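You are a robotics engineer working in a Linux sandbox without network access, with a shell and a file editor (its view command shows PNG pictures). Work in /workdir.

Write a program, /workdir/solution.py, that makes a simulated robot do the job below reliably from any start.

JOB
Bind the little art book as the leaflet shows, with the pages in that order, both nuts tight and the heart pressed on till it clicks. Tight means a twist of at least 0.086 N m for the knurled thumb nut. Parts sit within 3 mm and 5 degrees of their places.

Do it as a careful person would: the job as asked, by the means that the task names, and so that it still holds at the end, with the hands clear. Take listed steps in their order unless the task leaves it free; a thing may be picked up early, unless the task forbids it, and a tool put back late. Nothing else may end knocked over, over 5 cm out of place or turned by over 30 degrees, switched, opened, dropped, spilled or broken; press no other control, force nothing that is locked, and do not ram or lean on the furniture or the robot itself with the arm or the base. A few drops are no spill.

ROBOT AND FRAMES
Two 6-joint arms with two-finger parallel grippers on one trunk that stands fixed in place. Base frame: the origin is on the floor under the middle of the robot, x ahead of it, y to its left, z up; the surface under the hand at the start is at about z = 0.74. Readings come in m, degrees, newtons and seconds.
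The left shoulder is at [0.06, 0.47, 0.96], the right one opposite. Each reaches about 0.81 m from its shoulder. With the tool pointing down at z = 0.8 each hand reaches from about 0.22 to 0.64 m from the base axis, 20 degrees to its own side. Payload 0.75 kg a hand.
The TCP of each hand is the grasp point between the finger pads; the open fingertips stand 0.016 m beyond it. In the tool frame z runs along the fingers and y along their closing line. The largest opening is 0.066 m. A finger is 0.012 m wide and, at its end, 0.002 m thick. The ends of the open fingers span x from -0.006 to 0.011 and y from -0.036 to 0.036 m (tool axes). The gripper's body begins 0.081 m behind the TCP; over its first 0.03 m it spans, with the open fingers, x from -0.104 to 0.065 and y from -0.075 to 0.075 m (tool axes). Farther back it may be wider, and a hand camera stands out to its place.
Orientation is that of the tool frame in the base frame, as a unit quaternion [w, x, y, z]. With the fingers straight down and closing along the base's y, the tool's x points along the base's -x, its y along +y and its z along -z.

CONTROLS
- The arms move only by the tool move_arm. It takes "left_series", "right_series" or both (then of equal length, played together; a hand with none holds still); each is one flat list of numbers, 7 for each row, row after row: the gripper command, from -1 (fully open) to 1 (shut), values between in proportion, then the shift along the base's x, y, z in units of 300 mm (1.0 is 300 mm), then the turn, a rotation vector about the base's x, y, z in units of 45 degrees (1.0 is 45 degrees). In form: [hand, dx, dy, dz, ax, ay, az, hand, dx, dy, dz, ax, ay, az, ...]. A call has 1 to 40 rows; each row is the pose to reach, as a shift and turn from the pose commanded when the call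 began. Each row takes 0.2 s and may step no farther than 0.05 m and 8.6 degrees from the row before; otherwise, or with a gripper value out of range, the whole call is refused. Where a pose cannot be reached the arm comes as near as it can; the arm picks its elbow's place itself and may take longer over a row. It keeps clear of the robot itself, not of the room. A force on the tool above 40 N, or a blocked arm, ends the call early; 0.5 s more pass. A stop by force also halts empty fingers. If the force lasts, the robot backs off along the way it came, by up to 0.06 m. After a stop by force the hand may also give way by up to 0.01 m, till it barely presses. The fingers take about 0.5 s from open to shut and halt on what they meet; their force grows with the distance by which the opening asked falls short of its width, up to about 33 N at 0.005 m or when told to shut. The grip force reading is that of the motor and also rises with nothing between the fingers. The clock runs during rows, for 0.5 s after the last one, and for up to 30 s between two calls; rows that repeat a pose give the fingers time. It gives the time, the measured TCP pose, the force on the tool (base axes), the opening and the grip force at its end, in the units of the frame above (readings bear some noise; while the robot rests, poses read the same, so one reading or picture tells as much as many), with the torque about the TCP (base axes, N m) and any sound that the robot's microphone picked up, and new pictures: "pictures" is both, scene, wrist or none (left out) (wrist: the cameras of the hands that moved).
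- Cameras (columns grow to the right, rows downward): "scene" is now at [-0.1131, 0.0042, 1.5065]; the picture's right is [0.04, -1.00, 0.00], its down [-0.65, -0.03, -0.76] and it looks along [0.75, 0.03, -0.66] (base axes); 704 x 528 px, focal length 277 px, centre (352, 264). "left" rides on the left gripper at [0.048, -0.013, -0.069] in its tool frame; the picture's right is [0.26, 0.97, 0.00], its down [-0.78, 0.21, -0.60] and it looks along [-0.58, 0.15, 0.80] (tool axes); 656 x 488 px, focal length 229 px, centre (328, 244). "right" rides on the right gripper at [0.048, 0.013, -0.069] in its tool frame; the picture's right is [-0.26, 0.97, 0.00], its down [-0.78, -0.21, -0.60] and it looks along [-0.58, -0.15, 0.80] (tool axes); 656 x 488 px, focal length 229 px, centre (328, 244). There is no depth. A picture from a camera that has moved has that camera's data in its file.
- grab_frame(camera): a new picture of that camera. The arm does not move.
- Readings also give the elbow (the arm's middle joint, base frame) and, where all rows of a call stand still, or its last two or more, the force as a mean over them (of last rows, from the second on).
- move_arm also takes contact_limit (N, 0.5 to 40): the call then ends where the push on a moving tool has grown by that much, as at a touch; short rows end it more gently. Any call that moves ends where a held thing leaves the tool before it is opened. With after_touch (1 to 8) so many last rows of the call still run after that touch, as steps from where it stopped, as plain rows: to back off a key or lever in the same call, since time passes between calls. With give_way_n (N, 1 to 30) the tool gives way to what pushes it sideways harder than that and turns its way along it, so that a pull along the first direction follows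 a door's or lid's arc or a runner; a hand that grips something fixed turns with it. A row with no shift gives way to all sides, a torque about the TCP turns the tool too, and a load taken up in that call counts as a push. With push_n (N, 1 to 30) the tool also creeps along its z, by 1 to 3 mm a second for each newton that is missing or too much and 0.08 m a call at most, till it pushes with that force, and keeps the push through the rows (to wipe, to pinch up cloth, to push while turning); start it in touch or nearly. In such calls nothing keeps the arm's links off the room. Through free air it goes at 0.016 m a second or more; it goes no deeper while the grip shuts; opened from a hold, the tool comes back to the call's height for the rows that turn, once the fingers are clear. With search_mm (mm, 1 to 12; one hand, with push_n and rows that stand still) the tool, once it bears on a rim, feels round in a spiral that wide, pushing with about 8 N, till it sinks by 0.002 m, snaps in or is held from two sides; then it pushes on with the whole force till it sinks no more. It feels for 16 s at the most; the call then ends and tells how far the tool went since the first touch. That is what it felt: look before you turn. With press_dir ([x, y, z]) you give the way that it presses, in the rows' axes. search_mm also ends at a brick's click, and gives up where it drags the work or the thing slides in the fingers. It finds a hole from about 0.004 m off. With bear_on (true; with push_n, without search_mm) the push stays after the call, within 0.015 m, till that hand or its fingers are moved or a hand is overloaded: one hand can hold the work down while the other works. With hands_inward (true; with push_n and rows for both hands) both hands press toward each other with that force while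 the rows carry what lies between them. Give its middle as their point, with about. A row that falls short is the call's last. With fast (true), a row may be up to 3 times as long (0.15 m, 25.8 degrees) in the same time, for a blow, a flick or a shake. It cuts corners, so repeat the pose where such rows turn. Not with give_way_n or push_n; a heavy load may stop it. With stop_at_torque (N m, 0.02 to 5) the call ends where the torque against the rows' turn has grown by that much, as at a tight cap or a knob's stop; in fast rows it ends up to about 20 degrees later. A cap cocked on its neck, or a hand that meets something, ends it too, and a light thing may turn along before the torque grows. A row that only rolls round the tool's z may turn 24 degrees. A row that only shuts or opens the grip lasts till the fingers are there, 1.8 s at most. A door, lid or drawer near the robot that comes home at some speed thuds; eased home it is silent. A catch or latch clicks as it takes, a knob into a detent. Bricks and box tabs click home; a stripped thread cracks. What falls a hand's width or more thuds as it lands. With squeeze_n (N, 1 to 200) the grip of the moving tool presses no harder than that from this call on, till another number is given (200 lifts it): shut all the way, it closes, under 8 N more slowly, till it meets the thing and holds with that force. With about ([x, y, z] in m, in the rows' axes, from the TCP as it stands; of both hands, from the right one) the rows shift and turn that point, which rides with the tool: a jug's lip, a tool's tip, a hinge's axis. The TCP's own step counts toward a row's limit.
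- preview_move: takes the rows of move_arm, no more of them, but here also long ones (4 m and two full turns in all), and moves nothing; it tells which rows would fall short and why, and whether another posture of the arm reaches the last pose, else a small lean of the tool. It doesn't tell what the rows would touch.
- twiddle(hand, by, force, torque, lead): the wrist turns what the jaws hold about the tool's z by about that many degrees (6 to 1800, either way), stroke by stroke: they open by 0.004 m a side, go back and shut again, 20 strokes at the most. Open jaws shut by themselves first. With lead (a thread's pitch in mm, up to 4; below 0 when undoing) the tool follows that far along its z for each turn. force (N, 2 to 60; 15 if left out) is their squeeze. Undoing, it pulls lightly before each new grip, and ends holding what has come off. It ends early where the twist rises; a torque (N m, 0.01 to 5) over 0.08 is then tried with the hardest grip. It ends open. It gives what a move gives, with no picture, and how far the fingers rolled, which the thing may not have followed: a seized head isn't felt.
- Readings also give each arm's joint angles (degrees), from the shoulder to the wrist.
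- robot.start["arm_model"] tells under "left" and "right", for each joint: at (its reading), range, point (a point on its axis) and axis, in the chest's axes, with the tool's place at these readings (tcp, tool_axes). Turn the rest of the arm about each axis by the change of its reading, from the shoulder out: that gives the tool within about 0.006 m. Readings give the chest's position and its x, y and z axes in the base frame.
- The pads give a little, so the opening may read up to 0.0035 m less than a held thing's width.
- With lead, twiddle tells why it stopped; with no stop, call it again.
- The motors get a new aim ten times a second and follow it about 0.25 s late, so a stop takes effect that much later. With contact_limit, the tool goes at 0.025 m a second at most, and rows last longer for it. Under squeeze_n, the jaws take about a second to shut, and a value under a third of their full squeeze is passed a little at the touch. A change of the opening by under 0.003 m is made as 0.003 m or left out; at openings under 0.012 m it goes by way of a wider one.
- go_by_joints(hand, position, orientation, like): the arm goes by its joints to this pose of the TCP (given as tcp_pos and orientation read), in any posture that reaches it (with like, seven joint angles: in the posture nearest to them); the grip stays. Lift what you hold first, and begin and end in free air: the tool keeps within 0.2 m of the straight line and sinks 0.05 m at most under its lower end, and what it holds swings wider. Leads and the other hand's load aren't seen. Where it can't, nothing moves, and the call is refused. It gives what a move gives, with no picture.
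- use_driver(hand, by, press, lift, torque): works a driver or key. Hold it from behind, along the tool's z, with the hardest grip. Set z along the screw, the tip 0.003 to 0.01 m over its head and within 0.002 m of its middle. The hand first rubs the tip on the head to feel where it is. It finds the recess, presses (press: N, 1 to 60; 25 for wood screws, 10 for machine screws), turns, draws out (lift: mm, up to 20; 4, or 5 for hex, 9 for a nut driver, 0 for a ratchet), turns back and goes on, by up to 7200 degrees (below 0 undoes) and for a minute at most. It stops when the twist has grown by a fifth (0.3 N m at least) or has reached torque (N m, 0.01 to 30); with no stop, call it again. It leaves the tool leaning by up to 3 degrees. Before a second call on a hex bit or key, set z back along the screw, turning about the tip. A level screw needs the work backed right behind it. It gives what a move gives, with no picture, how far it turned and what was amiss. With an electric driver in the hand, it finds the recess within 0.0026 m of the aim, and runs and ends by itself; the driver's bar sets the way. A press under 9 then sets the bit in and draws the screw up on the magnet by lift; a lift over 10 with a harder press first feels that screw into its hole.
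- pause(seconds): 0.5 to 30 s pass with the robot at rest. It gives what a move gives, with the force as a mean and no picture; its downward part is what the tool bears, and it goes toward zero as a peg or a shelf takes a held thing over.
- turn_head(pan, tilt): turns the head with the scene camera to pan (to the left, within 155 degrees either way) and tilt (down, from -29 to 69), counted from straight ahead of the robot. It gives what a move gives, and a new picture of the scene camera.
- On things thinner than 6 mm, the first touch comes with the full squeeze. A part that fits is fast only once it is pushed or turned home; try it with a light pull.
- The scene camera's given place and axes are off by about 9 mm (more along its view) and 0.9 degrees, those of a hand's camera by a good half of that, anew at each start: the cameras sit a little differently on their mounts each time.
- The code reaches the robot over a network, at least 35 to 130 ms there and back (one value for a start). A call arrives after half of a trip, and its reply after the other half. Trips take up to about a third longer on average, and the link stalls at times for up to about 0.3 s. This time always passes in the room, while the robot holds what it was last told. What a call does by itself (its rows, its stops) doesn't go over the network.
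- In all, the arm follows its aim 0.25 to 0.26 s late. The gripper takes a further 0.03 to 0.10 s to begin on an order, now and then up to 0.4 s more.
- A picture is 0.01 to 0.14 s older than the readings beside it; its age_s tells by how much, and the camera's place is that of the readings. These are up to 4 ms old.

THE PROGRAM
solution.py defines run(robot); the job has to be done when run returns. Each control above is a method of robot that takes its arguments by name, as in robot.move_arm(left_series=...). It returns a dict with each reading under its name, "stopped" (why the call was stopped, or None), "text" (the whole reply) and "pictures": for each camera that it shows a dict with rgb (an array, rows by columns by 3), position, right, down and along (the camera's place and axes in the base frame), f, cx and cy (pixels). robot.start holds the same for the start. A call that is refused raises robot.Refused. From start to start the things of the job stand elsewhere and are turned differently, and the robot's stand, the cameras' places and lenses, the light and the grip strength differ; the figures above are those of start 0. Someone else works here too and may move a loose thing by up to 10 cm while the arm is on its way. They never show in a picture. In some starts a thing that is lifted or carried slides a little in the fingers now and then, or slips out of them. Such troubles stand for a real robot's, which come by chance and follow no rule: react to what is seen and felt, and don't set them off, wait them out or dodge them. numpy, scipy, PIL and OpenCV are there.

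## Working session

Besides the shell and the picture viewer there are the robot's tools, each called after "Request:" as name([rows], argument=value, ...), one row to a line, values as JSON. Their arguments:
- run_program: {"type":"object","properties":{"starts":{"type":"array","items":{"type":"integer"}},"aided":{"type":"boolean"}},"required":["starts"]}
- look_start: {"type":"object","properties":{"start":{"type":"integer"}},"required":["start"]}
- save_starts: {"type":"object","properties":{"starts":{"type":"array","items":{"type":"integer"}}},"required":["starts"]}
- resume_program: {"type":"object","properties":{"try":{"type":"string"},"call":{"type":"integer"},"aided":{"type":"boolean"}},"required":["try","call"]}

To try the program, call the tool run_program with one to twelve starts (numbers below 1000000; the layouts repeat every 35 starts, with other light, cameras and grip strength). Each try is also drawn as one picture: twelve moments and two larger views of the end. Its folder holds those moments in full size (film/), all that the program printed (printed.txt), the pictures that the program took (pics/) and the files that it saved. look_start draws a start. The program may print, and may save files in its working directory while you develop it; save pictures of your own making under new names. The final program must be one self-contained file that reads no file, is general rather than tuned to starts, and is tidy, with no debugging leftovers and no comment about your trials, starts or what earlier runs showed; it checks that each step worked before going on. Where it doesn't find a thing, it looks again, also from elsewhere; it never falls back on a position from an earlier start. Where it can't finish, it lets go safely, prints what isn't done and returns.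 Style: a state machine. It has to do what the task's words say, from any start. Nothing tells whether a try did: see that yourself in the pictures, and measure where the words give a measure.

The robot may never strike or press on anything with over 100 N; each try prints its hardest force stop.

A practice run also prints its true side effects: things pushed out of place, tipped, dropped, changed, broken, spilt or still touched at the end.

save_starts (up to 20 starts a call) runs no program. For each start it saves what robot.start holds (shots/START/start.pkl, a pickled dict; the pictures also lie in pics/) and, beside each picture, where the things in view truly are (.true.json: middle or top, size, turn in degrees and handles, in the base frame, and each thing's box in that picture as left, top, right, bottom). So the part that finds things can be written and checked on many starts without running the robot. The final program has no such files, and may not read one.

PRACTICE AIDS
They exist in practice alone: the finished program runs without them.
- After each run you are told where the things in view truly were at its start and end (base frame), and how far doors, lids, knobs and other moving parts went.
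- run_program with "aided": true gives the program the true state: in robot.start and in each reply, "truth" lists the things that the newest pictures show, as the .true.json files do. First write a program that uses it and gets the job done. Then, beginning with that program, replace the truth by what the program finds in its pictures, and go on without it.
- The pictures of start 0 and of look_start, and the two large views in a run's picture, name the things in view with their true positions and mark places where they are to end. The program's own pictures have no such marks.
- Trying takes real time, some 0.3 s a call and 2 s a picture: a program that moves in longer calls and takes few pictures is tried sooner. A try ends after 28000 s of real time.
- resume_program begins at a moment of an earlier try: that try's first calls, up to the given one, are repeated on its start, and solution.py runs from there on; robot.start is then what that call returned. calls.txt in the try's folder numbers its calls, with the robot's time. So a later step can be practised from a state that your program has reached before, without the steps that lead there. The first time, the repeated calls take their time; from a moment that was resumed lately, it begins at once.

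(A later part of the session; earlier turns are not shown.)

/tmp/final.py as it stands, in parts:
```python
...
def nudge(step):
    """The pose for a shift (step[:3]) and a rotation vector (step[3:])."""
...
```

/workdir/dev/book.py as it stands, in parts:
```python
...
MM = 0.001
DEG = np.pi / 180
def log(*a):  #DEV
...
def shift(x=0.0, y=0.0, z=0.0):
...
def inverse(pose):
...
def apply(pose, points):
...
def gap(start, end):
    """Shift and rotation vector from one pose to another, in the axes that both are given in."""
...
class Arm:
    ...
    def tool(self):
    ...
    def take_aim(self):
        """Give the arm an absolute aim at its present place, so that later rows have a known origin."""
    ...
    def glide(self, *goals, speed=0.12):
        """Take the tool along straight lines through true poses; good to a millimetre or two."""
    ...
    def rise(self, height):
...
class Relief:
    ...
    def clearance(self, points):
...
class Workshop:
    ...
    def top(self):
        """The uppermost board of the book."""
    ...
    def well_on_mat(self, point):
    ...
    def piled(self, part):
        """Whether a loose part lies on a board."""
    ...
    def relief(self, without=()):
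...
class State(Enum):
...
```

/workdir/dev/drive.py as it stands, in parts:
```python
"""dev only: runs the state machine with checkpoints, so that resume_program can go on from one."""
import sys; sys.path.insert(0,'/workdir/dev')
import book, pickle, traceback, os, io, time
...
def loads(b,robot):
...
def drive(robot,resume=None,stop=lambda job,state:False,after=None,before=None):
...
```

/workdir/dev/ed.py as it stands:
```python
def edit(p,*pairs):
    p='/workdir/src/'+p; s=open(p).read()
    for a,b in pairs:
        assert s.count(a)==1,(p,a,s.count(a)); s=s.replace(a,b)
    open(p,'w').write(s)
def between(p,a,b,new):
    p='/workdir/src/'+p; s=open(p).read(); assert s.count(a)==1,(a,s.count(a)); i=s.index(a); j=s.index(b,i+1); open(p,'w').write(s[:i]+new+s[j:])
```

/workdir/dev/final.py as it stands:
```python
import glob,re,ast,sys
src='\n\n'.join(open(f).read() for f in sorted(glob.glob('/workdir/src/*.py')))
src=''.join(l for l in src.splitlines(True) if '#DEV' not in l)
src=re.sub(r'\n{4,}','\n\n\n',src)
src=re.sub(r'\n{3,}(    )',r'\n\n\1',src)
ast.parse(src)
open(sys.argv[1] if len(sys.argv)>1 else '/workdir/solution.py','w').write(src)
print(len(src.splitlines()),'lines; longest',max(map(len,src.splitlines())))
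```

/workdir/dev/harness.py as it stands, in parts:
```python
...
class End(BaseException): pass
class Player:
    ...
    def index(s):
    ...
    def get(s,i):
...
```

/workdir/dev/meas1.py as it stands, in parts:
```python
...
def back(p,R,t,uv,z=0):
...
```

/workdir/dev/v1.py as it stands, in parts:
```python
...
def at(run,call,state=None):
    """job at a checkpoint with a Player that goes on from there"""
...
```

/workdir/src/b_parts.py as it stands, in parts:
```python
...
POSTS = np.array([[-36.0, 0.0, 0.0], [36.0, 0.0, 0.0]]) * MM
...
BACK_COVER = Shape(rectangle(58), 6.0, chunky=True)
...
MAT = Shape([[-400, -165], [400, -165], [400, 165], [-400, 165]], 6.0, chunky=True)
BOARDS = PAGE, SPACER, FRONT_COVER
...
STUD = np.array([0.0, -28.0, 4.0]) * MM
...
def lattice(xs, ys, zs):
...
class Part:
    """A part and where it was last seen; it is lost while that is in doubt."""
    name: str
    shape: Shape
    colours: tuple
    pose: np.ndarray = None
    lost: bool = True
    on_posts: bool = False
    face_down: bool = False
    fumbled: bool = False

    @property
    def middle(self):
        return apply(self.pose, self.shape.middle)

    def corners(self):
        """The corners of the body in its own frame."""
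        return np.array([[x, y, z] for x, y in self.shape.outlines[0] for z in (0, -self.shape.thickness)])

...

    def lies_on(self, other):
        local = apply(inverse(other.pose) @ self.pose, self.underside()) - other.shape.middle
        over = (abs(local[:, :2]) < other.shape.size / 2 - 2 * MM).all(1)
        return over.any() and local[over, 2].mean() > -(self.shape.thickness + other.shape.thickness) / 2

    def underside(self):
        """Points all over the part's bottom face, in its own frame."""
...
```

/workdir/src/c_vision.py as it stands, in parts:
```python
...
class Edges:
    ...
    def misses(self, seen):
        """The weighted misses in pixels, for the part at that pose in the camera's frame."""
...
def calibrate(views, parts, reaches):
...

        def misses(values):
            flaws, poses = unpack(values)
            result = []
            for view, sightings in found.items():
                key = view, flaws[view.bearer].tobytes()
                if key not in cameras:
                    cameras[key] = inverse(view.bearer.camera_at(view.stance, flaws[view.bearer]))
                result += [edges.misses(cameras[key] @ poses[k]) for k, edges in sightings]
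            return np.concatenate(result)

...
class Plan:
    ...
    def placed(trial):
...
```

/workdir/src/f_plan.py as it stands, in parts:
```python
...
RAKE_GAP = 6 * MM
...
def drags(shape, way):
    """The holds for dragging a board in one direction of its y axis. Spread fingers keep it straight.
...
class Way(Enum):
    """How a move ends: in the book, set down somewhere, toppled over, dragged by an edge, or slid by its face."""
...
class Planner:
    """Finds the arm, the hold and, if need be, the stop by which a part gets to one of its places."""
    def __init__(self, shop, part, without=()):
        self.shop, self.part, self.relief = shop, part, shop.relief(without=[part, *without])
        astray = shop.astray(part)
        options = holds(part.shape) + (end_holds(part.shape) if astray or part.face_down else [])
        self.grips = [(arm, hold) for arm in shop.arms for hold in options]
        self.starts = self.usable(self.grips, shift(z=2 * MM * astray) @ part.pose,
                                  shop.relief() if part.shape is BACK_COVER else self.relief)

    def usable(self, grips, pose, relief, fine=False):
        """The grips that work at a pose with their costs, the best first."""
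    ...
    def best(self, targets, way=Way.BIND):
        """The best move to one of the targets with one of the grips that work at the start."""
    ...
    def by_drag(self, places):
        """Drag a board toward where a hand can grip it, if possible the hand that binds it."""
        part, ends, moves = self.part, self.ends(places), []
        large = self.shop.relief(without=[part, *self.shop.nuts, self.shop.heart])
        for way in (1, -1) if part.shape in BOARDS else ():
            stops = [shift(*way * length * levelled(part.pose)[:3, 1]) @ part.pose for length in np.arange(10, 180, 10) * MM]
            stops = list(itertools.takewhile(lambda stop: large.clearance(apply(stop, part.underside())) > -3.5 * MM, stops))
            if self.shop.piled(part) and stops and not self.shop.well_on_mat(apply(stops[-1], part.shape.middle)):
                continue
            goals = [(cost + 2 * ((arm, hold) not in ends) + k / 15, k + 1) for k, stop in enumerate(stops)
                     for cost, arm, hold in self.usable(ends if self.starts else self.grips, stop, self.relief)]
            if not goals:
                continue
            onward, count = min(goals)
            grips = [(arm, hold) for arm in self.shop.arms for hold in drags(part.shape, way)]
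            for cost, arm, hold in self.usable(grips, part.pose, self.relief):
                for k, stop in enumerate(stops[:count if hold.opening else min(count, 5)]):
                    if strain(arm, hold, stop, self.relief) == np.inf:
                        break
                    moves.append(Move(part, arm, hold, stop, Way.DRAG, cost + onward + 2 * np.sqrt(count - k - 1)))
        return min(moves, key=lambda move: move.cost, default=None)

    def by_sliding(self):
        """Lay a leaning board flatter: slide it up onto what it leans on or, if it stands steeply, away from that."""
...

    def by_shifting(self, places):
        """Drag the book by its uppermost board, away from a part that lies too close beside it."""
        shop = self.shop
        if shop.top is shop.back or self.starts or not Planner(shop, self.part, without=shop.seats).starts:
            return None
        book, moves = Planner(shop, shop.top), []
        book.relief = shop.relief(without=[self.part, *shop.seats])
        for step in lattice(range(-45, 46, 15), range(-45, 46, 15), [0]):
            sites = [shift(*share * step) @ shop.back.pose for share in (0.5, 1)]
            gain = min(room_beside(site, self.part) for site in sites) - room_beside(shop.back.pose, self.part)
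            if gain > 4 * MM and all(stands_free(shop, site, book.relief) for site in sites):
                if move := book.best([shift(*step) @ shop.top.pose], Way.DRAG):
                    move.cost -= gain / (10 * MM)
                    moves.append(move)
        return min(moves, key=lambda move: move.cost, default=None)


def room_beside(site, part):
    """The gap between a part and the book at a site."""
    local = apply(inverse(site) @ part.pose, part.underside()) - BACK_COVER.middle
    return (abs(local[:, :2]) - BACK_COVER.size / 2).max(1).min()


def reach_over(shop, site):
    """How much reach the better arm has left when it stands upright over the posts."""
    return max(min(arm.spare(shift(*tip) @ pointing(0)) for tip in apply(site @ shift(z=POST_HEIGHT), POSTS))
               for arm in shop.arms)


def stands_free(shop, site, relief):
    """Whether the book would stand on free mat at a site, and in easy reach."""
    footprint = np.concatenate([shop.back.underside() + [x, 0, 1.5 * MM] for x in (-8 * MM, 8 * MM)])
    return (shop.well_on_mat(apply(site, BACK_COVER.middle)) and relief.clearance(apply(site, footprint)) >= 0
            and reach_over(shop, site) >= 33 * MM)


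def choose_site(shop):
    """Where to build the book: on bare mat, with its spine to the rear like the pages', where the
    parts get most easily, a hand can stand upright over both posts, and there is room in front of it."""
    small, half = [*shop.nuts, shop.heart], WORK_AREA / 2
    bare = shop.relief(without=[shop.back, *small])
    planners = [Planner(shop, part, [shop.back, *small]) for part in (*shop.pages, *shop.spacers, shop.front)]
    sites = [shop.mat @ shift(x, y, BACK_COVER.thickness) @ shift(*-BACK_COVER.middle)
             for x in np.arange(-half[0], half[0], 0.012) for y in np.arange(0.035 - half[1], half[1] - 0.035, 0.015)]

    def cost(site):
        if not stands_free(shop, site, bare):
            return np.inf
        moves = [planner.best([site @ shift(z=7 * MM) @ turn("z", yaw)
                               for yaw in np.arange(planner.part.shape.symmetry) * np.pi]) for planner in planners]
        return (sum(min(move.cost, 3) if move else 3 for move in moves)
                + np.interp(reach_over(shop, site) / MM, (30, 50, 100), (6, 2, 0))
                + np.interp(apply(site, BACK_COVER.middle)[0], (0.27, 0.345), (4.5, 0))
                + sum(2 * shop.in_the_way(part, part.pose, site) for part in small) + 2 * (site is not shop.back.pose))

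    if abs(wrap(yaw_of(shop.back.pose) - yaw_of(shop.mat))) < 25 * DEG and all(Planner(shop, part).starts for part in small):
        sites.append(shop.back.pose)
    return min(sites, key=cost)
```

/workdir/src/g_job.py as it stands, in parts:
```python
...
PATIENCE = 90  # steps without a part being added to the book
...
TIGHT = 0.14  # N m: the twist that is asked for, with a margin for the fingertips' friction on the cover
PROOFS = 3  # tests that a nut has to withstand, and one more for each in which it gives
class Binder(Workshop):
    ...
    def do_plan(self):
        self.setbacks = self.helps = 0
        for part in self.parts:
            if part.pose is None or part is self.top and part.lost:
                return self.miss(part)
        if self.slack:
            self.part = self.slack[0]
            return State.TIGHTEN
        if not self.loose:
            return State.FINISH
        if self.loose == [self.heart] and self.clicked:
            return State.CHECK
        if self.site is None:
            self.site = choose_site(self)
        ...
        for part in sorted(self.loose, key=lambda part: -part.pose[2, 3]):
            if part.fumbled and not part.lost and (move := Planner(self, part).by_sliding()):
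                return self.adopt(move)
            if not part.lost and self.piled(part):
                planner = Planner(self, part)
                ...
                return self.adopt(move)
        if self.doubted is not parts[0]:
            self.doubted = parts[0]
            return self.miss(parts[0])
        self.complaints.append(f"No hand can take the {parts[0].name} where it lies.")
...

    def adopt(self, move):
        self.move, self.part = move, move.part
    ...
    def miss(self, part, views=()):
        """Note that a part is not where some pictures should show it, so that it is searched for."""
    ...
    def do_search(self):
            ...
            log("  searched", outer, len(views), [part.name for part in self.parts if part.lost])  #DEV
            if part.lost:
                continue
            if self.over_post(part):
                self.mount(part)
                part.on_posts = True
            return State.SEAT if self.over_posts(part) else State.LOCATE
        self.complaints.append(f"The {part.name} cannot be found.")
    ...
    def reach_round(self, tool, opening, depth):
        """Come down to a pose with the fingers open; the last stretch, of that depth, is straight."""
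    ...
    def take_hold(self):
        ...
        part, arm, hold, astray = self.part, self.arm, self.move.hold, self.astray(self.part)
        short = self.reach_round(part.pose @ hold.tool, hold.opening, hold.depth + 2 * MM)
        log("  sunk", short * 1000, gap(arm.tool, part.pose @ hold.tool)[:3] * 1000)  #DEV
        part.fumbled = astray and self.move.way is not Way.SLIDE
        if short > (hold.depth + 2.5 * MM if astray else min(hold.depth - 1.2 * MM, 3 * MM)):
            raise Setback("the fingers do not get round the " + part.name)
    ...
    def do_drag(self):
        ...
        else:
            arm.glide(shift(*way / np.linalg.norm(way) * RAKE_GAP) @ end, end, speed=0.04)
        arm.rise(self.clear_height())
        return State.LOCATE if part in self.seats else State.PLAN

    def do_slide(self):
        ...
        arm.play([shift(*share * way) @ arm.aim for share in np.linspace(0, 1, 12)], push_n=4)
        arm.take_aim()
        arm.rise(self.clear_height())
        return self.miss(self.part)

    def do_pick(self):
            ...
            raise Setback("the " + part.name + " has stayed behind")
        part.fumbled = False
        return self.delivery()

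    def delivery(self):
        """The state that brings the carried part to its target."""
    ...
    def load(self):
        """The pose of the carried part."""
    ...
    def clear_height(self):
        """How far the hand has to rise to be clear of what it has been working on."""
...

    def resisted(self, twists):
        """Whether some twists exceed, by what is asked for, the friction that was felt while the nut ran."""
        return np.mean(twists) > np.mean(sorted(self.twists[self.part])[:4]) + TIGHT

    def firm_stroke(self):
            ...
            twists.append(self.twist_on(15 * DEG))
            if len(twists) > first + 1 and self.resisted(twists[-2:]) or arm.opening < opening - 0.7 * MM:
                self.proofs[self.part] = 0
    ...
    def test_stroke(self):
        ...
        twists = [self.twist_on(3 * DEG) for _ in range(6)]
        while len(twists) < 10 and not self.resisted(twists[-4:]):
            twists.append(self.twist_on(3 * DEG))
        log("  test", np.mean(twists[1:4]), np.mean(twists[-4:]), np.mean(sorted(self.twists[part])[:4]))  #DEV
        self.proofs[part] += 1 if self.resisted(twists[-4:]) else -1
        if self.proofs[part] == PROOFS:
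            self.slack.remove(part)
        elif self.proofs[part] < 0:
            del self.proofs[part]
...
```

```bash
cd /workdir; cat > /tmp/e3.py <<'EOF'
import sys; sys.path.insert(0,'/workdir/dev')
from ed import *
edit('b_parts.py',
("    fumbled: bool = False\n","    fumbles: tuple = ()  # the holds that have failed where it lies\n"),
("""    def lies_on(self, other):""","""    def shuns(self, hold):
        \"\"\"Whether holds much like this one have failed twice.\"\"\"
        steps = [gap(hold.tool, tried.tool) for tried in self.fumbles]
        return sum(np.linalg.norm(step[:3]) < 10 * MM and np.linalg.norm(step[3:]) < 12 * DEG for step in steps) >= 2

    def lies_on(self, other):"""))
edit('f_plan.py',
("""        self.starts = self.usable(self.grips, shift(z=2 * MM * astray) @ part.pose,
                                  shop.relief() if part.shape is BACK_COVER else self.relief)
""","""        self.starts = self.usable([(arm, hold) for arm, hold in self.grips if not part.shuns(hold)],
                                  shift(z=2 * MM * astray) @ part.pose,
                                  shop.relief() if part.shape is BACK_COVER else self.relief)
"""),
("for hold in drags(part.shape, way)]","for hold in drags(part.shape, way) if not part.shuns(hold)]"))
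between('f_plan.py','    def by_shifting(self, places):','def room_beside(site, part):','''    def by_shifting(self, places):
        """Drag the book away from a part that lies too close beside it."""
        shop = self.shop
        if shop.top is shop.back or self.starts or not Planner(shop, self.part, without=shop.seats).starts:
            return None
        return shift_book(shop, lambda site: room_beside(site, self.part), without=[self.part])


def shift_book(shop, merit, without=()):
    """The drag by the uppermost board that takes the book to a site of greater merit (in m)."""
    book, moves = Planner(shop, shop.top), []
    book.relief = shop.relief(without=[*without, *shop.seats])
    for step in lattice(range(-45, 46, 15), range(-45, 46, 15), [0]):
        halfway, site = (shift(*share * step) @ shop.back.pose for share in (0.5, 1))
        gain = min(merit(halfway), merit(site)) - merit(shop.back.pose)
        if gain > 4 * MM and is_clear(shop, halfway, book.relief) and stands_free(shop, site, book.relief):
            if move := book.best([shift(*step) @ shop.top.pose], Way.DRAG):
                move.cost -= gain / (10 * MM)
                moves.append(move)
    return min(moves, key=lambda move: move.cost, default=None)


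def mat_margin(shop, site):
    """How far inside the mat's edge the places lie at which the book gets pressed."""
    points = apply(inverse(shop.mat) @ site, np.vstack([POSTS, STUD]))
    return (MAT.size / 2 - abs(points[:, :2])).min()


''')
between('f_plan.py','def stands_free(shop, site, relief):','def choose_site(shop):','''def is_clear(shop, site, relief):
    """Whether nothing lies at a site."""
    footprint = np.concatenate([shop.back.underside() + [x, 0, 1.5 * MM] for x in (-8 * MM, 8 * MM)])
    return relief.clearance(apply(site, footprint)) >= 0


def stands_free(shop, site, relief):
    """Whether the book would stand on free mat at a site, and in easy reach."""
    return (shop.well_on_mat(apply(site, BACK_COVER.middle)) and is_clear(shop, site, relief)
            and reach_over(shop, site) >= 33 * MM)


''')
edit('g_job.py',
("""        if self.slack:
            self.part = self.slack[0]
""","""        if move := self.off_the_edge():
            return self.adopt(move)
        if self.slack:
            self.part = self.slack[0]
"""),
("""            if part.fumbled and not part.lost and (move := Planner(self, part).by_sliding()):
                return self.adopt(move)
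""","""            if part.shape in BOARDS and len(part.fumbles) % 2 and (move := Planner(self, part).by_sliding()):
                return self.adopt(move)
"""),
("""        if self.doubted is not parts[0]:
            self.doubted = parts[0]
""","""        if self.doubted is not parts[0] or parts[0].fumbles:
            self.doubted, parts[0].fumbles = parts[0], ()
"""),
("""    def adopt(self, move):""","""    def off_the_edge(self):
        \"\"\"The book creeps as it is worked on. If it is about to tip over the mat's edge: the move that takes it back.\"\"\"
        due = self.top is not self.back and not self.clicked and self.steps < PATIENCE / 2
        if due and mat_margin(self, self.back.pose) < 16 * MM:
            return shift_book(self, lambda site: min(mat_margin(self, site), reach_over(self, site) - 20 * MM))
        return None

    def adopt(self, move):"""),
("""        short = self.reach_round(part.pose @ hold.tool, hold.opening, hold.depth + 2 * MM)
        log("  sunk\"""","""        part.fumbles += (hold,)
        short = self.reach_round(part.pose @ hold.tool, hold.opening, hold.depth + 2 * MM)
        log("  sunk\""""),
("""        part.fumbled = astray and self.move.way is not Way.SLIDE
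""",""),
("""        part.fumbled = False
        return self.delivery()""","""        part.fumbles = ()
        return self.delivery()"""),
("""            arm.glide(shift(*way / np.linalg.norm(way) * RAKE_GAP) @ end, end, speed=0.04)
        arm.rise(self.clear_height())
""","""            arm.glide(shift(*way / np.linalg.norm(way) * RAKE_GAP) @ end, end, speed=0.04)
        part.fumbles = ()
        arm.rise(self.clear_height())
"""),
("""        arm.take_aim()
        arm.rise(self.clear_height())
        return self.miss(self.part)""","""        self.part.fumbles = ()
        arm.take_aim()
        arm.rise(self.clear_height())
        return self.miss(self.part)"""),
("""            if part.shape in BOARDS and len(part.fumbles) % 2 and (move := Planner(self, part).by_sliding()):
                return self.adopt(move)
            if not part.lost and self.piled(part):
""","""            if part.lost:
                continue
            if part.shape in BOARDS and len(part.fumbles) % 2 and (move := Planner(self, part).by_sliding()):
                return self.adopt(move)
            if self.piled(part):
"""),
)
EOF
python3 /tmp/e3.py; python3 dev/build.py; sed -n '/def by_shifting/,/def choose_site/p' src/f_plan.py; cd dev; cat > z6.py <<'EOF'
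from v1 import *
from drive import loads
import time
for run in '061_start20','055_start106','051_start82':
    C=pickle.load(open(f'/workdir/runs/{run}/ck.pkl','rb')); first=True
    for n,s,b in C:
        if s=='PLAN':
            j,_=loads(b,None)
            if j.site is not None and j.top is not j.back and mat_margin(j,j.back.pose)<(21 if '82' in run else 16)*MM and not j.clicked:
                t=time.time(); m=shift_book(j,lambda site: min(mat_margin(j, site), reach_over(j, site) - 20 * MM))
                print(run,n,len(j.seats),j.steps,round(mat_margin(j,j.back.pose)*1000),m and (m.part.name,m.arm.side,gap(m.part.pose,m.target)[:3]*1000,round(m.cost,2),m.hold.depth),'%.1fs'%(time.time()-t))
j,st,P=at('061_start31',1548-0,'PLAN')
for k in range(14):
    j.do_plan(); m=j.move; print(k,m.arm.side,m.way.name,Rotation.from_matrix(m.hold.tool[:3,:3]).as_euler('zyx')/DEG,round(m.cost,2)); j.heart.fumbles+=(m.hold,)
EOF
python3 z6.py | grep -v ^PLAN
```

```text
    def by_shifting(self, places):
        """Drag the book away from a part that lies too close beside it."""
        shop = self.shop
        if shop.top is shop.back or self.starts or not Planner(shop, self.part, without=shop.seats).starts:
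            return None
        return shift_book(shop, lambda site: room_beside(site, self.part), without=[self.part])


def shift_book(shop, merit, without=()):
    """The drag by the uppermost board that takes the book to a site of greater merit (in m)."""
    book, moves = Planner(shop, shop.top), []
    book.relief = shop.relief(without=[*without, *shop.seats])
    for step in lattice(range(-45, 46, 15), range(-45, 46, 15), [0]):
        halfway, site = (shift(*share * step) @ shop.back.pose for share in (0.5, 1))
        gain = min(merit(halfway), merit(site)) - merit(shop.back.pose)
        if gain > 4 * MM and is_clear(shop, halfway, book.relief) and stands_free(shop, site, book.relief):
            if move := book.best([shift(*step) @ shop.top.pose], Way.DRAG):
                move.cost -= gain / (10 * MM)
                moves.append(move)
    return min(moves, key=lambda move: move.cost, default=None)


def mat_margin(shop, site):
    """How far inside the mat's edge the places lie at which the book gets pressed."""
    points = apply(inverse(shop.mat) @ site, np.vstack([POSTS, STUD]))
    return (MAT.size / 2 - abs(points[:, :2])).min()


def room_beside(site, part):
    """The gap between a part and the book at a site."""
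    local = apply(inverse(site) @ part.pose, part.underside()) - BACK_COVER.middle
    return (abs(local[:, :2]) - BACK_COVER.size / 2).max(1).min()


def reach_over(shop, site):
    """How much reach the better arm has left when it stands upright over the posts."""
    return max(min(arm.spare(shift(*tip) @ pointing(0)) for tip in apply(site @ shift(z=POST_HEIGHT), POSTS))
               for arm in shop.arms)


def is_clear(shop, site, relief):
    """Whether nothing lies at a site."""
    footprint = np.concatenate([shop.back.underside() + [x, 0, 1.5 * MM] for x in (-8 * MM, 8 * MM)])
    return relief.clearance(apply(site, footprint)) >= 0


def stands_free(shop, site, relief):
    """Whether the book would stand on free mat at a site, and in easy reach."""
    return (shop.well_on_mat(apply(site, BACK_COVER.middle)) and is_clear(shop, site, relief)
            and reach_over(shop, site) >= 33 * MM)


def choose_site(shop):
061_start20 1134 17 -1 16 ('front cover', 'right', array([ 45., -30.,   0.]), np.float64(-2.24), 0.006) 0.2s
061_start20 1162 17 -1 11 ('front cover', 'right', array([ 45., -15.,   0.]), np.float64(-2.25), 0.006) 0.2s
061_start20 1185 17 -1 8 ('front cover', 'left', array([45.,  0.,  0.]), np.float64(-2.25), 0.006) 0.2s
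061_start20 1209 17 -1 5 ('front cover', 'left', array([45., 15.,  0.]), np.float64(-2.25), 0.006) 0.2s
061_start20 1233 17 -1 3 ('front cover', 'left', array([45., 15.,  0.]), np.float64(-2.25), 0.006) 0.2s
061_start20 1264 17 0 -2 ('front cover', 'left', array([45., 45.,  0.]), np.float64(-2.26), 0.006) 0.2s
061_start20 1293 17 4 -2 ('front cover', 'left', array([45., 45.,  0.]), np.float64(-2.26), 0.006) 0.2s
061_start20 1344 18 8 -5 ('front cover', 'left', array([45., 45.,  0.]), np.float64(-2.26), 0.006) 0.2s
061_start20 1363 18 -1 -4 ('front cover', 'left', array([45., 45.,  0.]), np.float64(-2.26), 0.006) 0.2s
061_start20 1382 18 -1 -4 ('front cover', 'left', array([45., 45.,  0.]), np.float64(-2.26), 0.006) 0.2s
061_start20 1402 18 -1 -4 ('front cover', 'left', array([45., 45.,  0.]), np.float64(-2.26), 0.006) 0.2s
061_start20 1421 18 -1 -4 ('front cover', 'left', array([45., 45.,  0.]), np.float64(-2.26), 0.006) 0.2s
061_start20 1440 18 -1 -4 ('front cover', 'left', array([45., 30.,  0.]), np.float64(-2.26), 0.006) 0.2s
061_start20 1459 18 -1 -5 ('front cover', 'left', array([45., 45.,  0.]), np.float64(-2.26), 0.006) 0.2s
061_start20 1503 18 -1 -4 ('front cover', 'left', array([45., 30.,  0.]), np.float64(-2.26), 0.006) 0.2s
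061_start20 1528 18 -1 0 ('front cover', 'left', array([45., 30.,  0.]), np.float64(-2.26), 0.006) 0.2s
061_start20 1554 18 -1 6 ('front cover', 'right', array([ 45., -15.,   0.]), np.float64(-2.24), 0.006) 0.2s
061_start20 1579 18 -1 11 ('front cover', 'right', array([ 45., -15.,   0.]), np.float64(-2.23), 0.006) 0.2s
061_start20 1609 18 0 10 ('front cover', 'right', array([45.,  0.,  0.]), np.float64(-2.18), 0.006) 0.2s
055_start106 1194 17 -1 15 ('front cover', 'left', array([45., 15.,  0.]), np.float64(-2.27), 0.006) 0.2s
055_start106 1257 17 -1 13 ('front cover', 'left', array([45., 15.,  0.]), np.float64(-2.27), 0.006) 0.2s
055_start106 1287 17 -1 8 ('front cover', 'left', array([45., 15.,  0.]), np.float64(-2.27), 0.006) 0.2s
055_start106 1316 17 -1 7 ('front cover', 'left', array([45., 15.,  0.]), np.float64(-2.27), 0.006) 0.2s
055_start106 1351 17 0 5 ('front cover', 'right', array([45., 30.,  0.]), np.float64(-2.29), 0.006) 0.2s
055_start106 1406 18 4 5 ('front cover', 'left', array([45., 45.,  0.]), np.float64(-2.31), 0.006) 0.2s
055_start106 1424 18 -1 6 ('front cover', 'left', array([45., 45.,  0.]), np.float64(-2.31), 0.006) 0.2s
055_start106 1442 18 -1 7 ('front cover', 'left', array([45., 45.,  0.]), np.float64(-2.31), 0.006) 0.2s
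055_start106 1461 18 -1 7 ('front cover', 'left', array([45., 45.,  0.]), np.float64(-2.31), 0.006) 0.2s
055_start106 1480 18 -1 7 ('front cover', 'left', array([45., 45.,  0.]), np.float64(-2.31), 0.006) 0.2s
055_start106 1499 18 -1 8 ('front cover', 'left', array([45., 45.,  0.]), np.float64(-2.31), 0.006) 0.2s
055_start106 1517 18 -1 9 ('front cover', 'left', array([45., 45.,  0.]), np.float64(-2.31), 0.006) 0.2s
055_start106 1586 18 -1 11 ('front cover', 'left', array([45., 45.,  0.]), np.float64(-2.31), 0.006) 0.2s
055_start106 1619 18 -1 8 ('front cover', 'left', array([45., 45.,  0.]), np.float64(-2.31), 0.006) 0.2s
055_start106 1656 18 -1 9 ('front cover', 'left', array([45., 45.,  0.]), np.float64(-2.31), 0.006) 0.2s
055_start106 1700 18 -1 10 ('front cover', 'left', array([45., 45.,  0.]), np.float64(-2.31), 0.006) 0.2s
055_start106 1753 18 0 10 ('front cover', 'left', array([45., 45.,  0.]), np.float64(-2.31), 0.006) 0.2s
051_start82 1156 17 0 16 ('front cover', 'right', array([45., 30.,  0.]), np.float64(-2.3), 0.006) 0.2s
051_start82 1201 18 4 17 ('front cover', 'right', array([45., 30.,  0.]), np.float64(-2.3), 0.006) 0.2s
051_start82 1221 18 -1 16 ('front cover', 'right', array([45., 30.,  0.]), np.float64(-2.3), 0.006) 0.2s
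051_start82 1240 18 -1 17 ('front cover', 'right', array([45., 30.,  0.]), np.float64(-2.3), 0.006) 0.2s
051_start82 1259 18 -1 17 ('front cover', 'right', array([45., 30.,  0.]), np.float64(-2.3), 0.006) 0.2s
051_start82 1279 18 -1 17 ('front cover', 'left', array([45., 30.,  0.]), np.float64(-2.3), 0.006) 0.2s
051_start82 1298 18 -1 17 ('front cover', 'left', array([45., 30.,  0.]), np.float64(-2.3), 0.006) 0.2s
051_start82 1317 18 -1 18 ('front cover', 'left', array([45., 30.,  0.]), np.float64(-2.3), 0.006) 0.2s
051_start82 1365 18 -1 17 ('front cover', 'left', array([45., 30.,  0.]), np.float64(-2.3), 0.006) 0.2s
051_start82 1403 18 -1 15 ('front cover', 'left', array([45., 30.,  0.]), np.float64(-2.3), 0.006) 0.2s
051_start82 1440 18 -1 15 ('front cover', 'left', array([45., 30.,  0.]), np.float64(-2.29), 0.006) 0.2s
051_start82 1474 18 -1 16 ('front cover', 'left', array([45., 45.,  0.]), np.float64(-2.3), 0.006) 0.2s
051_start82 1508 18 -1 18 ('front cover', 'right', array([45., 30.,  0.]), np.float64(-2.24), 0.006) 0.2s
051_start82 1541 18 -1 20 ('front cover', 'right', array([45., 30.,  0.]), np.float64(-2.23), 0.006) 0.2s
051_start82 1580 18 0 20 ('front cover', 'right', array([45., 30.,  0.]), np.float64(-2.23), 0.006) 0.2s
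0 left BIND [-90.   0. 175.] 0.44
1 left BIND [-90.   0. 175.] 0.44
2 left BIND [ 90.   0. 175.] 0.44
3 left BIND [ 90.   0. 175.] 0.44
4 left SET_DOWN [-135.    0.  180.] 1.35
5 left SET_DOWN [-135.    0.  180.] 1.35
6 left SET_DOWN [-90.   0. 160.] 1.56
7 left SET_DOWN [-90.   0. 160.] 1.56
8 left SET_DOWN [ 180.    0. -180.] 1.56
9 left SET_DOWN [ 180.    0. -180.] 1.56
10 left SET_DOWN [ 90.   0. 160.] 1.56
11 left SET_DOWN [ 90.   0. 160.] 1.56
12 left SET_DOWN [-45.11  -3.53 176.46] 1.6
13 left SET_DOWN [-45.11  -3.53 176.46] 1.6
```

```bash
cd /workdir; cat > solution.py <<'EOF'
import sys; sys.path.insert(0,'/workdir/dev')
from drive import *
def run(robot):
    n=[0]
    def stop(job,state):
        n[0]+=state is State.TIGHTEN
        return n[0]>2
    drive(robot,resume=('061_start20',1134,'PLAN'),stop=stop)
EOF
```

```text
(no output)
```

Request:
resume_program(try="061_start20", call=1134, aided=false)

```text
start 20: the program ran to its end; ended at 1618 s after 81 calls; force stops 0; side effects: none; picture: runs/062_start20/film.png
truly, at the start (base frame, m): back cover middle [0.584, 0.056, 0.777], turned 90.0 degrees; painted page middle [0.453, 0.152, 0.756], turned -88.0 degrees; spacer strip middle [0.314, -0.342, 0.755], turned -90.0 degrees; painted page middle [0.353, 0.298, 0.756], turned -92.0 degrees; spacer strip middle [0.36, -0.342, 0.755], turned -90.0 degrees; painted page middle [0.452, -0.198, 0.756], turned -88.0 degrees; spacer strip middle [0.406, -0.342, 0.755], turned -90.0 degrees; painted page middle [0.553, 0.297, 0.756], turned -92.0 degrees; spacer strip middle [0.452, -0.343, 0.755], turned -90.0 degrees; painted page middle [0.352, -0.197, 0.756], turned -88.0 degrees; spacer strip middle [0.498, -0.343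, 0.755], turned -90.0 degrees; painted page middle [0.353, 0.153, 0.756], turned -92.0 degrees; spacer strip middle [0.544, -0.343, 0.755], turned -90.0 degrees; painted page middle [0.453, 0.297, 0.756], turned -88.0 degrees; spacer strip middle [0.59, -0.343, 0.755], turned -90.0 degrees; front cover middle [0.552, -0.198, 0.757], turned -90.0 degrees
truly, at the end (base frame, m): back cover middle [0.344, -0.089, 0.777], turned -94.0 degrees; painted page middle [0.344, -0.088, 0.755], turned -94.0 degrees; spacer strip middle [0.364, -0.09, 0.769], turned -94.0 degrees; painted page middle [0.344, -0.089, 0.762], turned -94.0 degrees; spacer strip middle [0.364, -0.09, 0.794], turned -94.0 degrees; painted page middle [0.344, -0.089, 0.768], turned -94.0 degrees; spacer strip middle [0.364, -0.09, 0.788], turned -94.0 degrees; painted page middle [0.344, -0.088, 0.774], turned -94.0 degrees; spacer strip middle [0.364, -0.09, 0.775], turned -94.0 degrees; painted page middle [0.344, -0.089, 0.781], turned -94.0 degrees; spacer strip middle [0.364, -0.09, 0.763], turned -94.0 degrees; painted page middle [0.344, -0.089, 0.787], turned -94.0 degrees; spacer strip middle [0.364, -0.09, 0.782], turned -94.0 degrees; painted page middle [0.344, -0.088, 0.794], turned -94.0 degrees; spacer strip middle [0.364, -0.09, 0.756], turned -94.0 degrees; front cover middle [0.344, -0.088, 0.801], turned -94.0 degrees
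```

```bash
cd /workdir; grep -v "examine\| home " runs/062_start20/notes.txt | cut -c1-150 | head -50
```

```text
PLAN front cover right DRAG [309.41 -53.81 801.5 ] [374.41 -83.62 801.5 ] -2.24
@ 1134 LOOK 0
  seen [-4.93 -4.72  0.  ] [ 0.    0.   -1.93]
@ 1140 PLAN 6
PLAN front cover right DRAG [304.48 -57.86 801.5 ] [369.47 -73.34 801.5 ] -2.25
@ 1140 LOOK 7
  seen [-0.03 -0.14  0.  ] [ 0.    0.   -0.04]
@ 1145 DRAG 9
    homed right 1.7 [-0.69 -0.42  0.08] [ 0.09  0.08 -0.22]
  sunk -0.3 [-0.02 -0.01  0.3 ]
  gripped 57.3 15.8
@ 1158 LOCATE 26
  located [-0.43  0.89 -1.5 ] [-1.01  1.49  0.06]
@ 1163 PLAN 28
@ 1163 TIGHTEN 28
  book 1 105 0.89 [ 0.05 -0.13 -1.34] [-0.78  0.94  0.09]
  nut 32 0.5 [-35.78   0.53  10.78] 2598
    homed right 3.8 [-0.41 -0.18 -0.45] [-0.02  0.16  0.17]
   gripped [] []
   twist 2601 0.21 [ 1.1  1.2 21.2] 20.1 [367.34 -37.6  817.84] [] []
   twist 2604 0.17 [ 1.5  1.5 21.4] 20.1 [367.44 -37.8  816.75] [] []
   twist 2607 0.08 [ 0.9  0.3 19.2] 20.1 [367.03 -37.69 816.04] [] []
   twist 2610 0.14 [ 1.   1.7 19.6] 20.1 [366.93 -37.7  816.04] [] []
   twist 2613 0.12 [ 1.8  2.8 20.2] 20.1 [366.92 -37.6  816.04] [] []
   twist 2616 0.14 [ 1.3  0.9 19.5] 20.1 [366.83 -37.6  816.04] [] []
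   twist 2619 0.15 [ 2.9  3.4 21.5] 20.1 [366.83 -37.59 816.04] [] []
   twist 2622 0.17 [ 2.6  3.3 22.3] 20.1 [366.93 -37.49 815.94] [] []
   twist 2625 0.15 [ 0.9  1.  20.1] 20.1 [366.83 -37.49 816.04] [] []
   twist 2628 0.18 [ 2.6  2.4 21. ] 20.1 [366.84 -37.5  815.94] [] []
  test 0.13 0.16 0.09
   released [] []
@ 1192 PLAN 72
@ 1192 TIGHTEN 72
  book 1 99 0.87 [-3.03 -6.91 -2.06] [-0.83  1.47 -0.77]
  nut 37 0.58 [-36.25   0.82  12.19] 2628
    homed right 3.6 [ 0.32 -0.43 -0.52] [0.01 0.19 0.03]
   gripped [] []
   twist 2643 0.07 [ 0.6  0.5 16.3] 19.5 [368.1  -43.8  815.91] [] []
   twist 2658 0.34 [ 1.5  0.4 18.2] 19.5 [368.39 -44.09 815.8 ] [] []
   twist 2673 0.35 [ 1.8  0.5 17.4] 19.8 [370.7  -45.18 815.59] [] []
   released [] []
@ 1215 PLAN 113
@ 1215 TIGHTEN 113
```

```bash
cd /workdir; cp -r src old/src_063; python3 dev/final.py; python3 dev/final.py /tmp/final.py; cat /tmp/unused.py | head -20; python3 /tmp/unused.py; wc solution.py; grep -n -i "dev\b\|log(\|truth\|open(\|pickle\|#DEV\|trial\|start[0-9]" solution.py; awk 'length>130' solution.py | wc -l; cat dev/harness.py; sed -n 1,150p solution.py
```

```text
2434 lines; longest 131
2434 lines; longest 131
import ast,re,collections
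s=open('/tmp/final.py').read(); t=ast.parse(s)
names=collections.Counter(re.findall(r'[A-Za-z_]\w*',s))
for n in ast.walk(t):
    if isinstance(n,(ast.FunctionDef,ast.ClassDef)) and names[n.name]<2 and not n.name.startswith(('do_','__')): print('unused def',n.name)
    if isinstance(n,ast.Attribute) and isinstance(n.ctx,ast.Store) and names[n.attr]<2: print('unused attr',n.attr)
    if isinstance(n,ast.FunctionDef):
        st={x.id for x in ast.walk(n) if isinstance(x,ast.Name) and isinstance(x.ctx,ast.Store)}|{a.arg for a in n.args.args}
        ld={x.id for x in ast.walk(n) if isinstance(x,ast.Name) and isinstance(x.ctx,ast.Load)}
        u=st-ld-{'_','self'}
        if u: print('unused local',n.name,u)
for n in t.body:
    if isinstance(n,ast.Assign):
        for x in ast.walk(n.targets[0]):
            if isinstance(x,ast.Name) and names[x.id]<2: print('unused const',x.id)
unused local glide {'extra'}
unused local by_shifting {'places'}
  2434  15461 123068 solution.py
601:        red, green, blue = np.moveaxis(np.log(np.asarray(rgb, np.float32) + 0.15), -1, 0)
616:        shades = np.log(np.maximum(colours, 0) + 0.15)
621:        return np.log(np.clip(colours.min(-1), 0.55, 2.5)) / 0.9
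623:    return greyness * np.log(1.15 / np.clip(colours.max(-1), 0.3, 1.15)) / 0.45 - 0.3
864:    def placed(trial):
865:        return guess @ axes @ nudge(trial) @ back
870:        def misses(trial):
871:            pose = placed(trial)
889:        hole, face = (np.log(colours_at(views, pose, ring(x, radius)) + 0.15) for radius in (1.3, 5.5))
900:        shades = np.log(np.maximum(colours, 0) + 0.15)
1
"""dev only: records what the robot replies, and plays it back offline."""
import pickle, numpy as np, cv2, os, sys, time, traceback
def strip(r):
    r=dict(r)
    if r.get('pictures'): r['pictures']={k:{a:b for a,b in p.items() if a!='rgb'} for k,p in r['pictures'].items()}
    return r
class Recorder:
    def __init__(s,robot):
        s._r=robot; s.start=robot.start; s.Refused=robot.Refused; s.log=[('start',{},strip(robot.start))]
    def __getattr__(s,name):
        f=getattr(s._r,name)
        def call(**kw):
            try: r=f(**kw)
            except s.Refused as e:
                s.log.append((name,kw,{'refused':str(e)})); raise
            s.log.append((name,kw,strip(r))); return r
        return call
    def save(s): pickle.dump(s.log,open('rec.pkl','wb'))
class End(BaseException): pass
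class Player:
    class Refused(Exception): pass
    def __init__(s,d,upto=None,then=None):
        s.d=d; s.log=pickle.load(open(d+'/rec.pkl','rb')); s.i=0; s.index(); s.start=s.get(0); s.upto=upto or len(s.log)-1; s.then=then
        if then: s.Refused=then.Refused
    def index(s):
        import glob
        s.files={}
        for cam in('left','right','scene'):
            fs=sorted(glob.glob(f'{s.d}/pics/*_{cam}.png'),key=lambda f:int(os.path.basename(f).split('_')[0]))
            ids=[i for i,(n,kw,r) in enumerate(s.log) if cam in (r.get('pictures') or {})]
            if len(fs)!=len(ids): print('picture count differs',cam,len(fs),len(ids))
            s.files.update({(i,cam):f for i,f in zip(ids,fs)})
    def get(s,i):
        r=dict(s.log[i][2])
        if r.get('pictures'): r['pictures']={k:dict(p,rgb=cv2.imread(s.files[i,k])[...,::-1].copy()) for k,p in r['pictures'].items()}
        return r
    def __getattr__(s,name):
        def call(**kw):
            s.i+=1
            if s.i>s.upto:
                if s.then: return getattr(s.then,name)(**kw)
                raise End()
            if s.log[s.i][0]!=name: print('replay differs at',s.i,name,s.log[s.i][0]); raise End()
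            if 'refused' in s.log[s.i][2]: raise s.Refused(s.log[s.i][2]['refused'])
            return s.get(s.i)
        return call
"""Bind the art book: stack pages, spacers and front cover on the posts, screw on the nuts, press on the heart."""

import contextlib
import functools
import itertools
from dataclasses import dataclass, replace
from enum import Enum, auto

import cv2
import numpy as np
from scipy.ndimage import gaussian_filter1d, map_coordinates
from scipy.spatial.transform import Rotation

MM = 0.001
DEG = np.pi / 180


class Setback(Exception):
    """A step has not worked; the state machine decides how to go on."""


# ---------------------------------------------------------------------------------------------
# Poses, as 4 x 4 matrices
# ---------------------------------------------------------------------------------------------

def shift(x=0.0, y=0.0, z=0.0):
    pose = np.eye(4)
    pose[:3, 3] = x, y, z
    return pose


def turn(axis, angle):
    i, j = {"x": (1, 2), "y": (2, 0), "z": (0, 1)}[axis]
    pose = np.eye(4)
    pose[i, i] = pose[j, j] = np.cos(angle)
    pose[j, i], pose[i, j] = np.sin(angle), -np.sin(angle)
    return pose


def rigid(position, rotation):
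    pose = shift(*position)
    pose[:3, :3] = rotation
    return pose


def nudge(step):
    """The pose for a shift (step[:3]) and a rotation vector (step[3:])."""
    return rigid(step[:3], cv2.Rodrigues(np.array(step[3:], float))[0])


def inverse(pose):
    return rigid(-pose[:3, 3] @ pose[:3, :3], pose[:3, :3].T)


def apply(pose, points):
    return np.asarray(points) @ pose[:3, :3].T + pose[:3, 3]


def gap(start, end):
    """Shift and rotation vector from one pose to another, in the axes that both are given in."""
    rotation = Rotation.from_matrix(end[:3, :3] @ start[:3, :3].T)
    return np.r_[end[:3, 3] - start[:3, 3], rotation.as_rotvec()]


def moved(pose, step):
    """The pose after a step as gap gives it."""
    return rigid(pose[:3, 3] + step[:3], nudge(step)[:3, :3] @ pose[:3, :3])


def level(x, y, z, yaw):
    return shift(x, y, z) @ turn("z", yaw)


def yaw_of(pose):
    return np.arctan2(pose[1, 0], pose[0, 0])


def levelled(pose):
    return level(*pose[:3, 3], yaw_of(pose))


def wrap(angle):
    return (angle + np.pi) % (2 * np.pi) - np.pi


def distance(a, b):
    """Distance of two poses as seen from above."""
    return np.hypot(*(a[:2, 3] - b[:2, 3]))


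def pointing(yaw, lean=0.0):
    """A tool that points down. At yaw 0 its camera is on the robot's side; a lean about the
    closing line takes the wrist toward the camera's side."""
    return turn("z", yaw) @ turn("y", np.pi - lean)


# ---------------------------------------------------------------------------------------------
# The arms
# ---------------------------------------------------------------------------------------------

UPPER_ARM = np.array([0.06, 0.0, 0.3])
FOREARM, HAND = 0.3, 0.1998
WRIST_REACH = 0.595
FULL_OPENING, ROLL_RANGE = 0.066, 158 * DEG
FINGERTIP, PAD_WIDTH = np.array([3.4, 0.0, 16.3]) * MM, 13 * MM
LINK_MASSES = 0.8, 0.7, 0.9
# A joint trails its aim by sag + sense * friction; both grow with the joint's load (deg, deg / N m).
SAG = np.array([[0, -0.146, 0.457, 0.016, 0, 0], [0, -0.139, -0.3, -0.67, -0.24, 0]]) * DEG
COMPLIANCE = np.array([1.2, 0.22, 0.27, 1.0, 0.35, 7.0]) * DEG
FRICTION = np.array([[0.18, 0.104, 0.2, 0.05, 0.05, 0.3], [0, 0.081, 0.053, 0.34, 0.39, 0]]) * DEG


def pose_read(reply, side):
    w, x, y, z = reply[side + "_orientation"]
    return rigid(reply[side + "_tcp_pos"], Rotation.from_quat([x, y, z, w]).as_matrix())


def camera_given(picture):
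    axes = np.array([picture["right"], picture["down"], picture["along"]]).T
    return rigid(picture["position"], Rotation.from_matrix(axes).as_matrix())


class Arm:
    """One arm: its kinematics, the flaws of its readings, and moves that make up for friction."""

    # The flaws are what the readings do not show: joint zeros, the shoulder's pose, the camera's mount.
    spread = np.r_[[3 * DEG] * 6, [6 * MM] * 3, [0.5 * DEG] * 3, [5 * MM] * 3, [0.5 * DEG] * 3]

    def __init__(self, robot, side):
        self.robot, self.side = robot, side
        self.sign = 1 if side == "left" else -1
        model = robot.start["arm_model"][side]
        self.shoulder = np.round(np.add(robot.start["chest position"], model["point"][1]), 3)
        self.limits = np.delete(model["range"], 2, axis=0).T * DEG
        self.mount = rigid(
            np.array([47.8, -12.7 * self.sign, -69.4]) * MM,
            Rotation.from_matrix([[0.2559 * self.sign, -0.7756, -0.5772],
                                  [0.9667, 0.2053 * self.sign, 0.1528 * self.sign],
                                  [0.0, -0.5969, 0.8022]]).as_matrix())
        self.flaws = np.zeros(18)
        self.grip, self.clicked = -1.0, False
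        self.bias, self.pictures = np.zeros(3), 0
        self.extra_lag = {1: np.zeros(6), -1: np.zeros(6)}
        self.note(robot.start)
        self.lose_aim()

    # Kinematics

    def chain(self, q):
        """The frames of the six joints for the ideal arm; the last one is the tool's."""
```

```bash
cd /workdir; cat > /tmp/e4.py <<'EOF'
import sys; sys.path.insert(0,'/workdir/dev')
from ed import *
edit('g_job.py',
('''    def resisted(self, twists):
        """Whether some twists exceed, by what is asked for, the friction that was felt while the nut ran."""
        return np.mean(twists) > np.mean(sorted(self.twists[self.part])[:4]) + TIGHT
''','''    def net_twist(self, twists):
        """By how much some twists exceed the friction that was felt while the nut ran."""
        return np.mean(twists) - np.mean(sorted(self.twists[self.part])[:4])
'''),
("self.resisted(twists[-2:]) or arm.opening","self.net_twist(twists[-2:]) > TIGHT or arm.opening"),
("and not self.resisted(twists[-4:]):","and self.net_twist(twists[-4:]) <= TIGHT:"),
("+= 1 if self.resisted(twists[-4:]) else -1","+= 1 if self.net_twist(twists[-4:]) > TIGHT else -1"),
("""        if self.proofs[part] == PROOFS:
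""","""        if self.proofs[part] == PROOFS:
            print(f"Nut {self.nuts.index(part) + 1} holds against {self.net_twist(twists[-4:]):.2f} N m.")
"""))
edit('c_vision.py',("def placed(trial):\n        return guess @ axes @ nudge(trial) @ back","def placed(values):\n        return guess @ axes @ nudge(values) @ back"),("def misses(trial):\n            pose = placed(trial)","def misses(values):\n            pose = placed(values)"))
EOF
python3 /tmp/e4.py; grep -n resisted src/*.py; python3 dev/build.py; python3 dev/final.py; cp src/* old/src_063/; cp solution.py old/solution_063.py; cat > dev/z7.py <<'EOF'
# replays the tidy solution against a recording and compares the calls
import sys,time,importlib.util,numpy as np; sys.path.insert(0,'/workdir/dev')
from harness import *
sp=importlib.util.spec_from_file_location('sol','/workdir/solution.py'); sol=importlib.util.module_from_spec(sp); sys.modules['sol']=sol; sp.loader.exec_module(sol)
class Check(Player):
    worst=0
    def __getattr__(s,name):
        f=Player.__getattr__(s,name)
        def call(**kw):
            r=f(**kw); old=s.log[s.i][1]
            for k,v in kw.items():
                if isinstance(v,list):
                    if len(v)!=len(old.get(k,[])): print('differs',s.i,k); raise End()
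                    Check.worst=max(Check.worst,abs(np.array(v)-old[k]).max())
            return r
        return call
P=Check('/workdir/runs/'+sys.argv[1]); t=time.time()
try: sol.run(P)
except End: print('ended early')
print(sys.argv[1],P.i,len(P.log)-1,'worst',Check.worst,'%.0fs'%(time.time()-t))
EOF
cd dev; (OMP_NUM_THREADS=1 timeout 200 python3 z7.py 061_start28 & OMP_NUM_THREADS=1 timeout 200 python3 z7.py 061_start29; wait)
```

```text
2435 lines; longest 131
Setback in SCREW: a move was cut short: stopped in row 9 (left hand): the held thing left the tool; the commanded pose is now the measured one.
Nut 1 holds against 0.17 N m.
Nut 2 holds against 0.21 N m.
Nut 1 holds against 0.22 N m.
The book is bound.
061_start29 1520 1520 worst 0 64s
Nut 1 holds against 0.27 N m.
Nut 2 holds against 0.31 N m.
Nut 1 holds against 0.40 N m.
The book is bound.
061_start28 1604 1604 worst 0 69s
```

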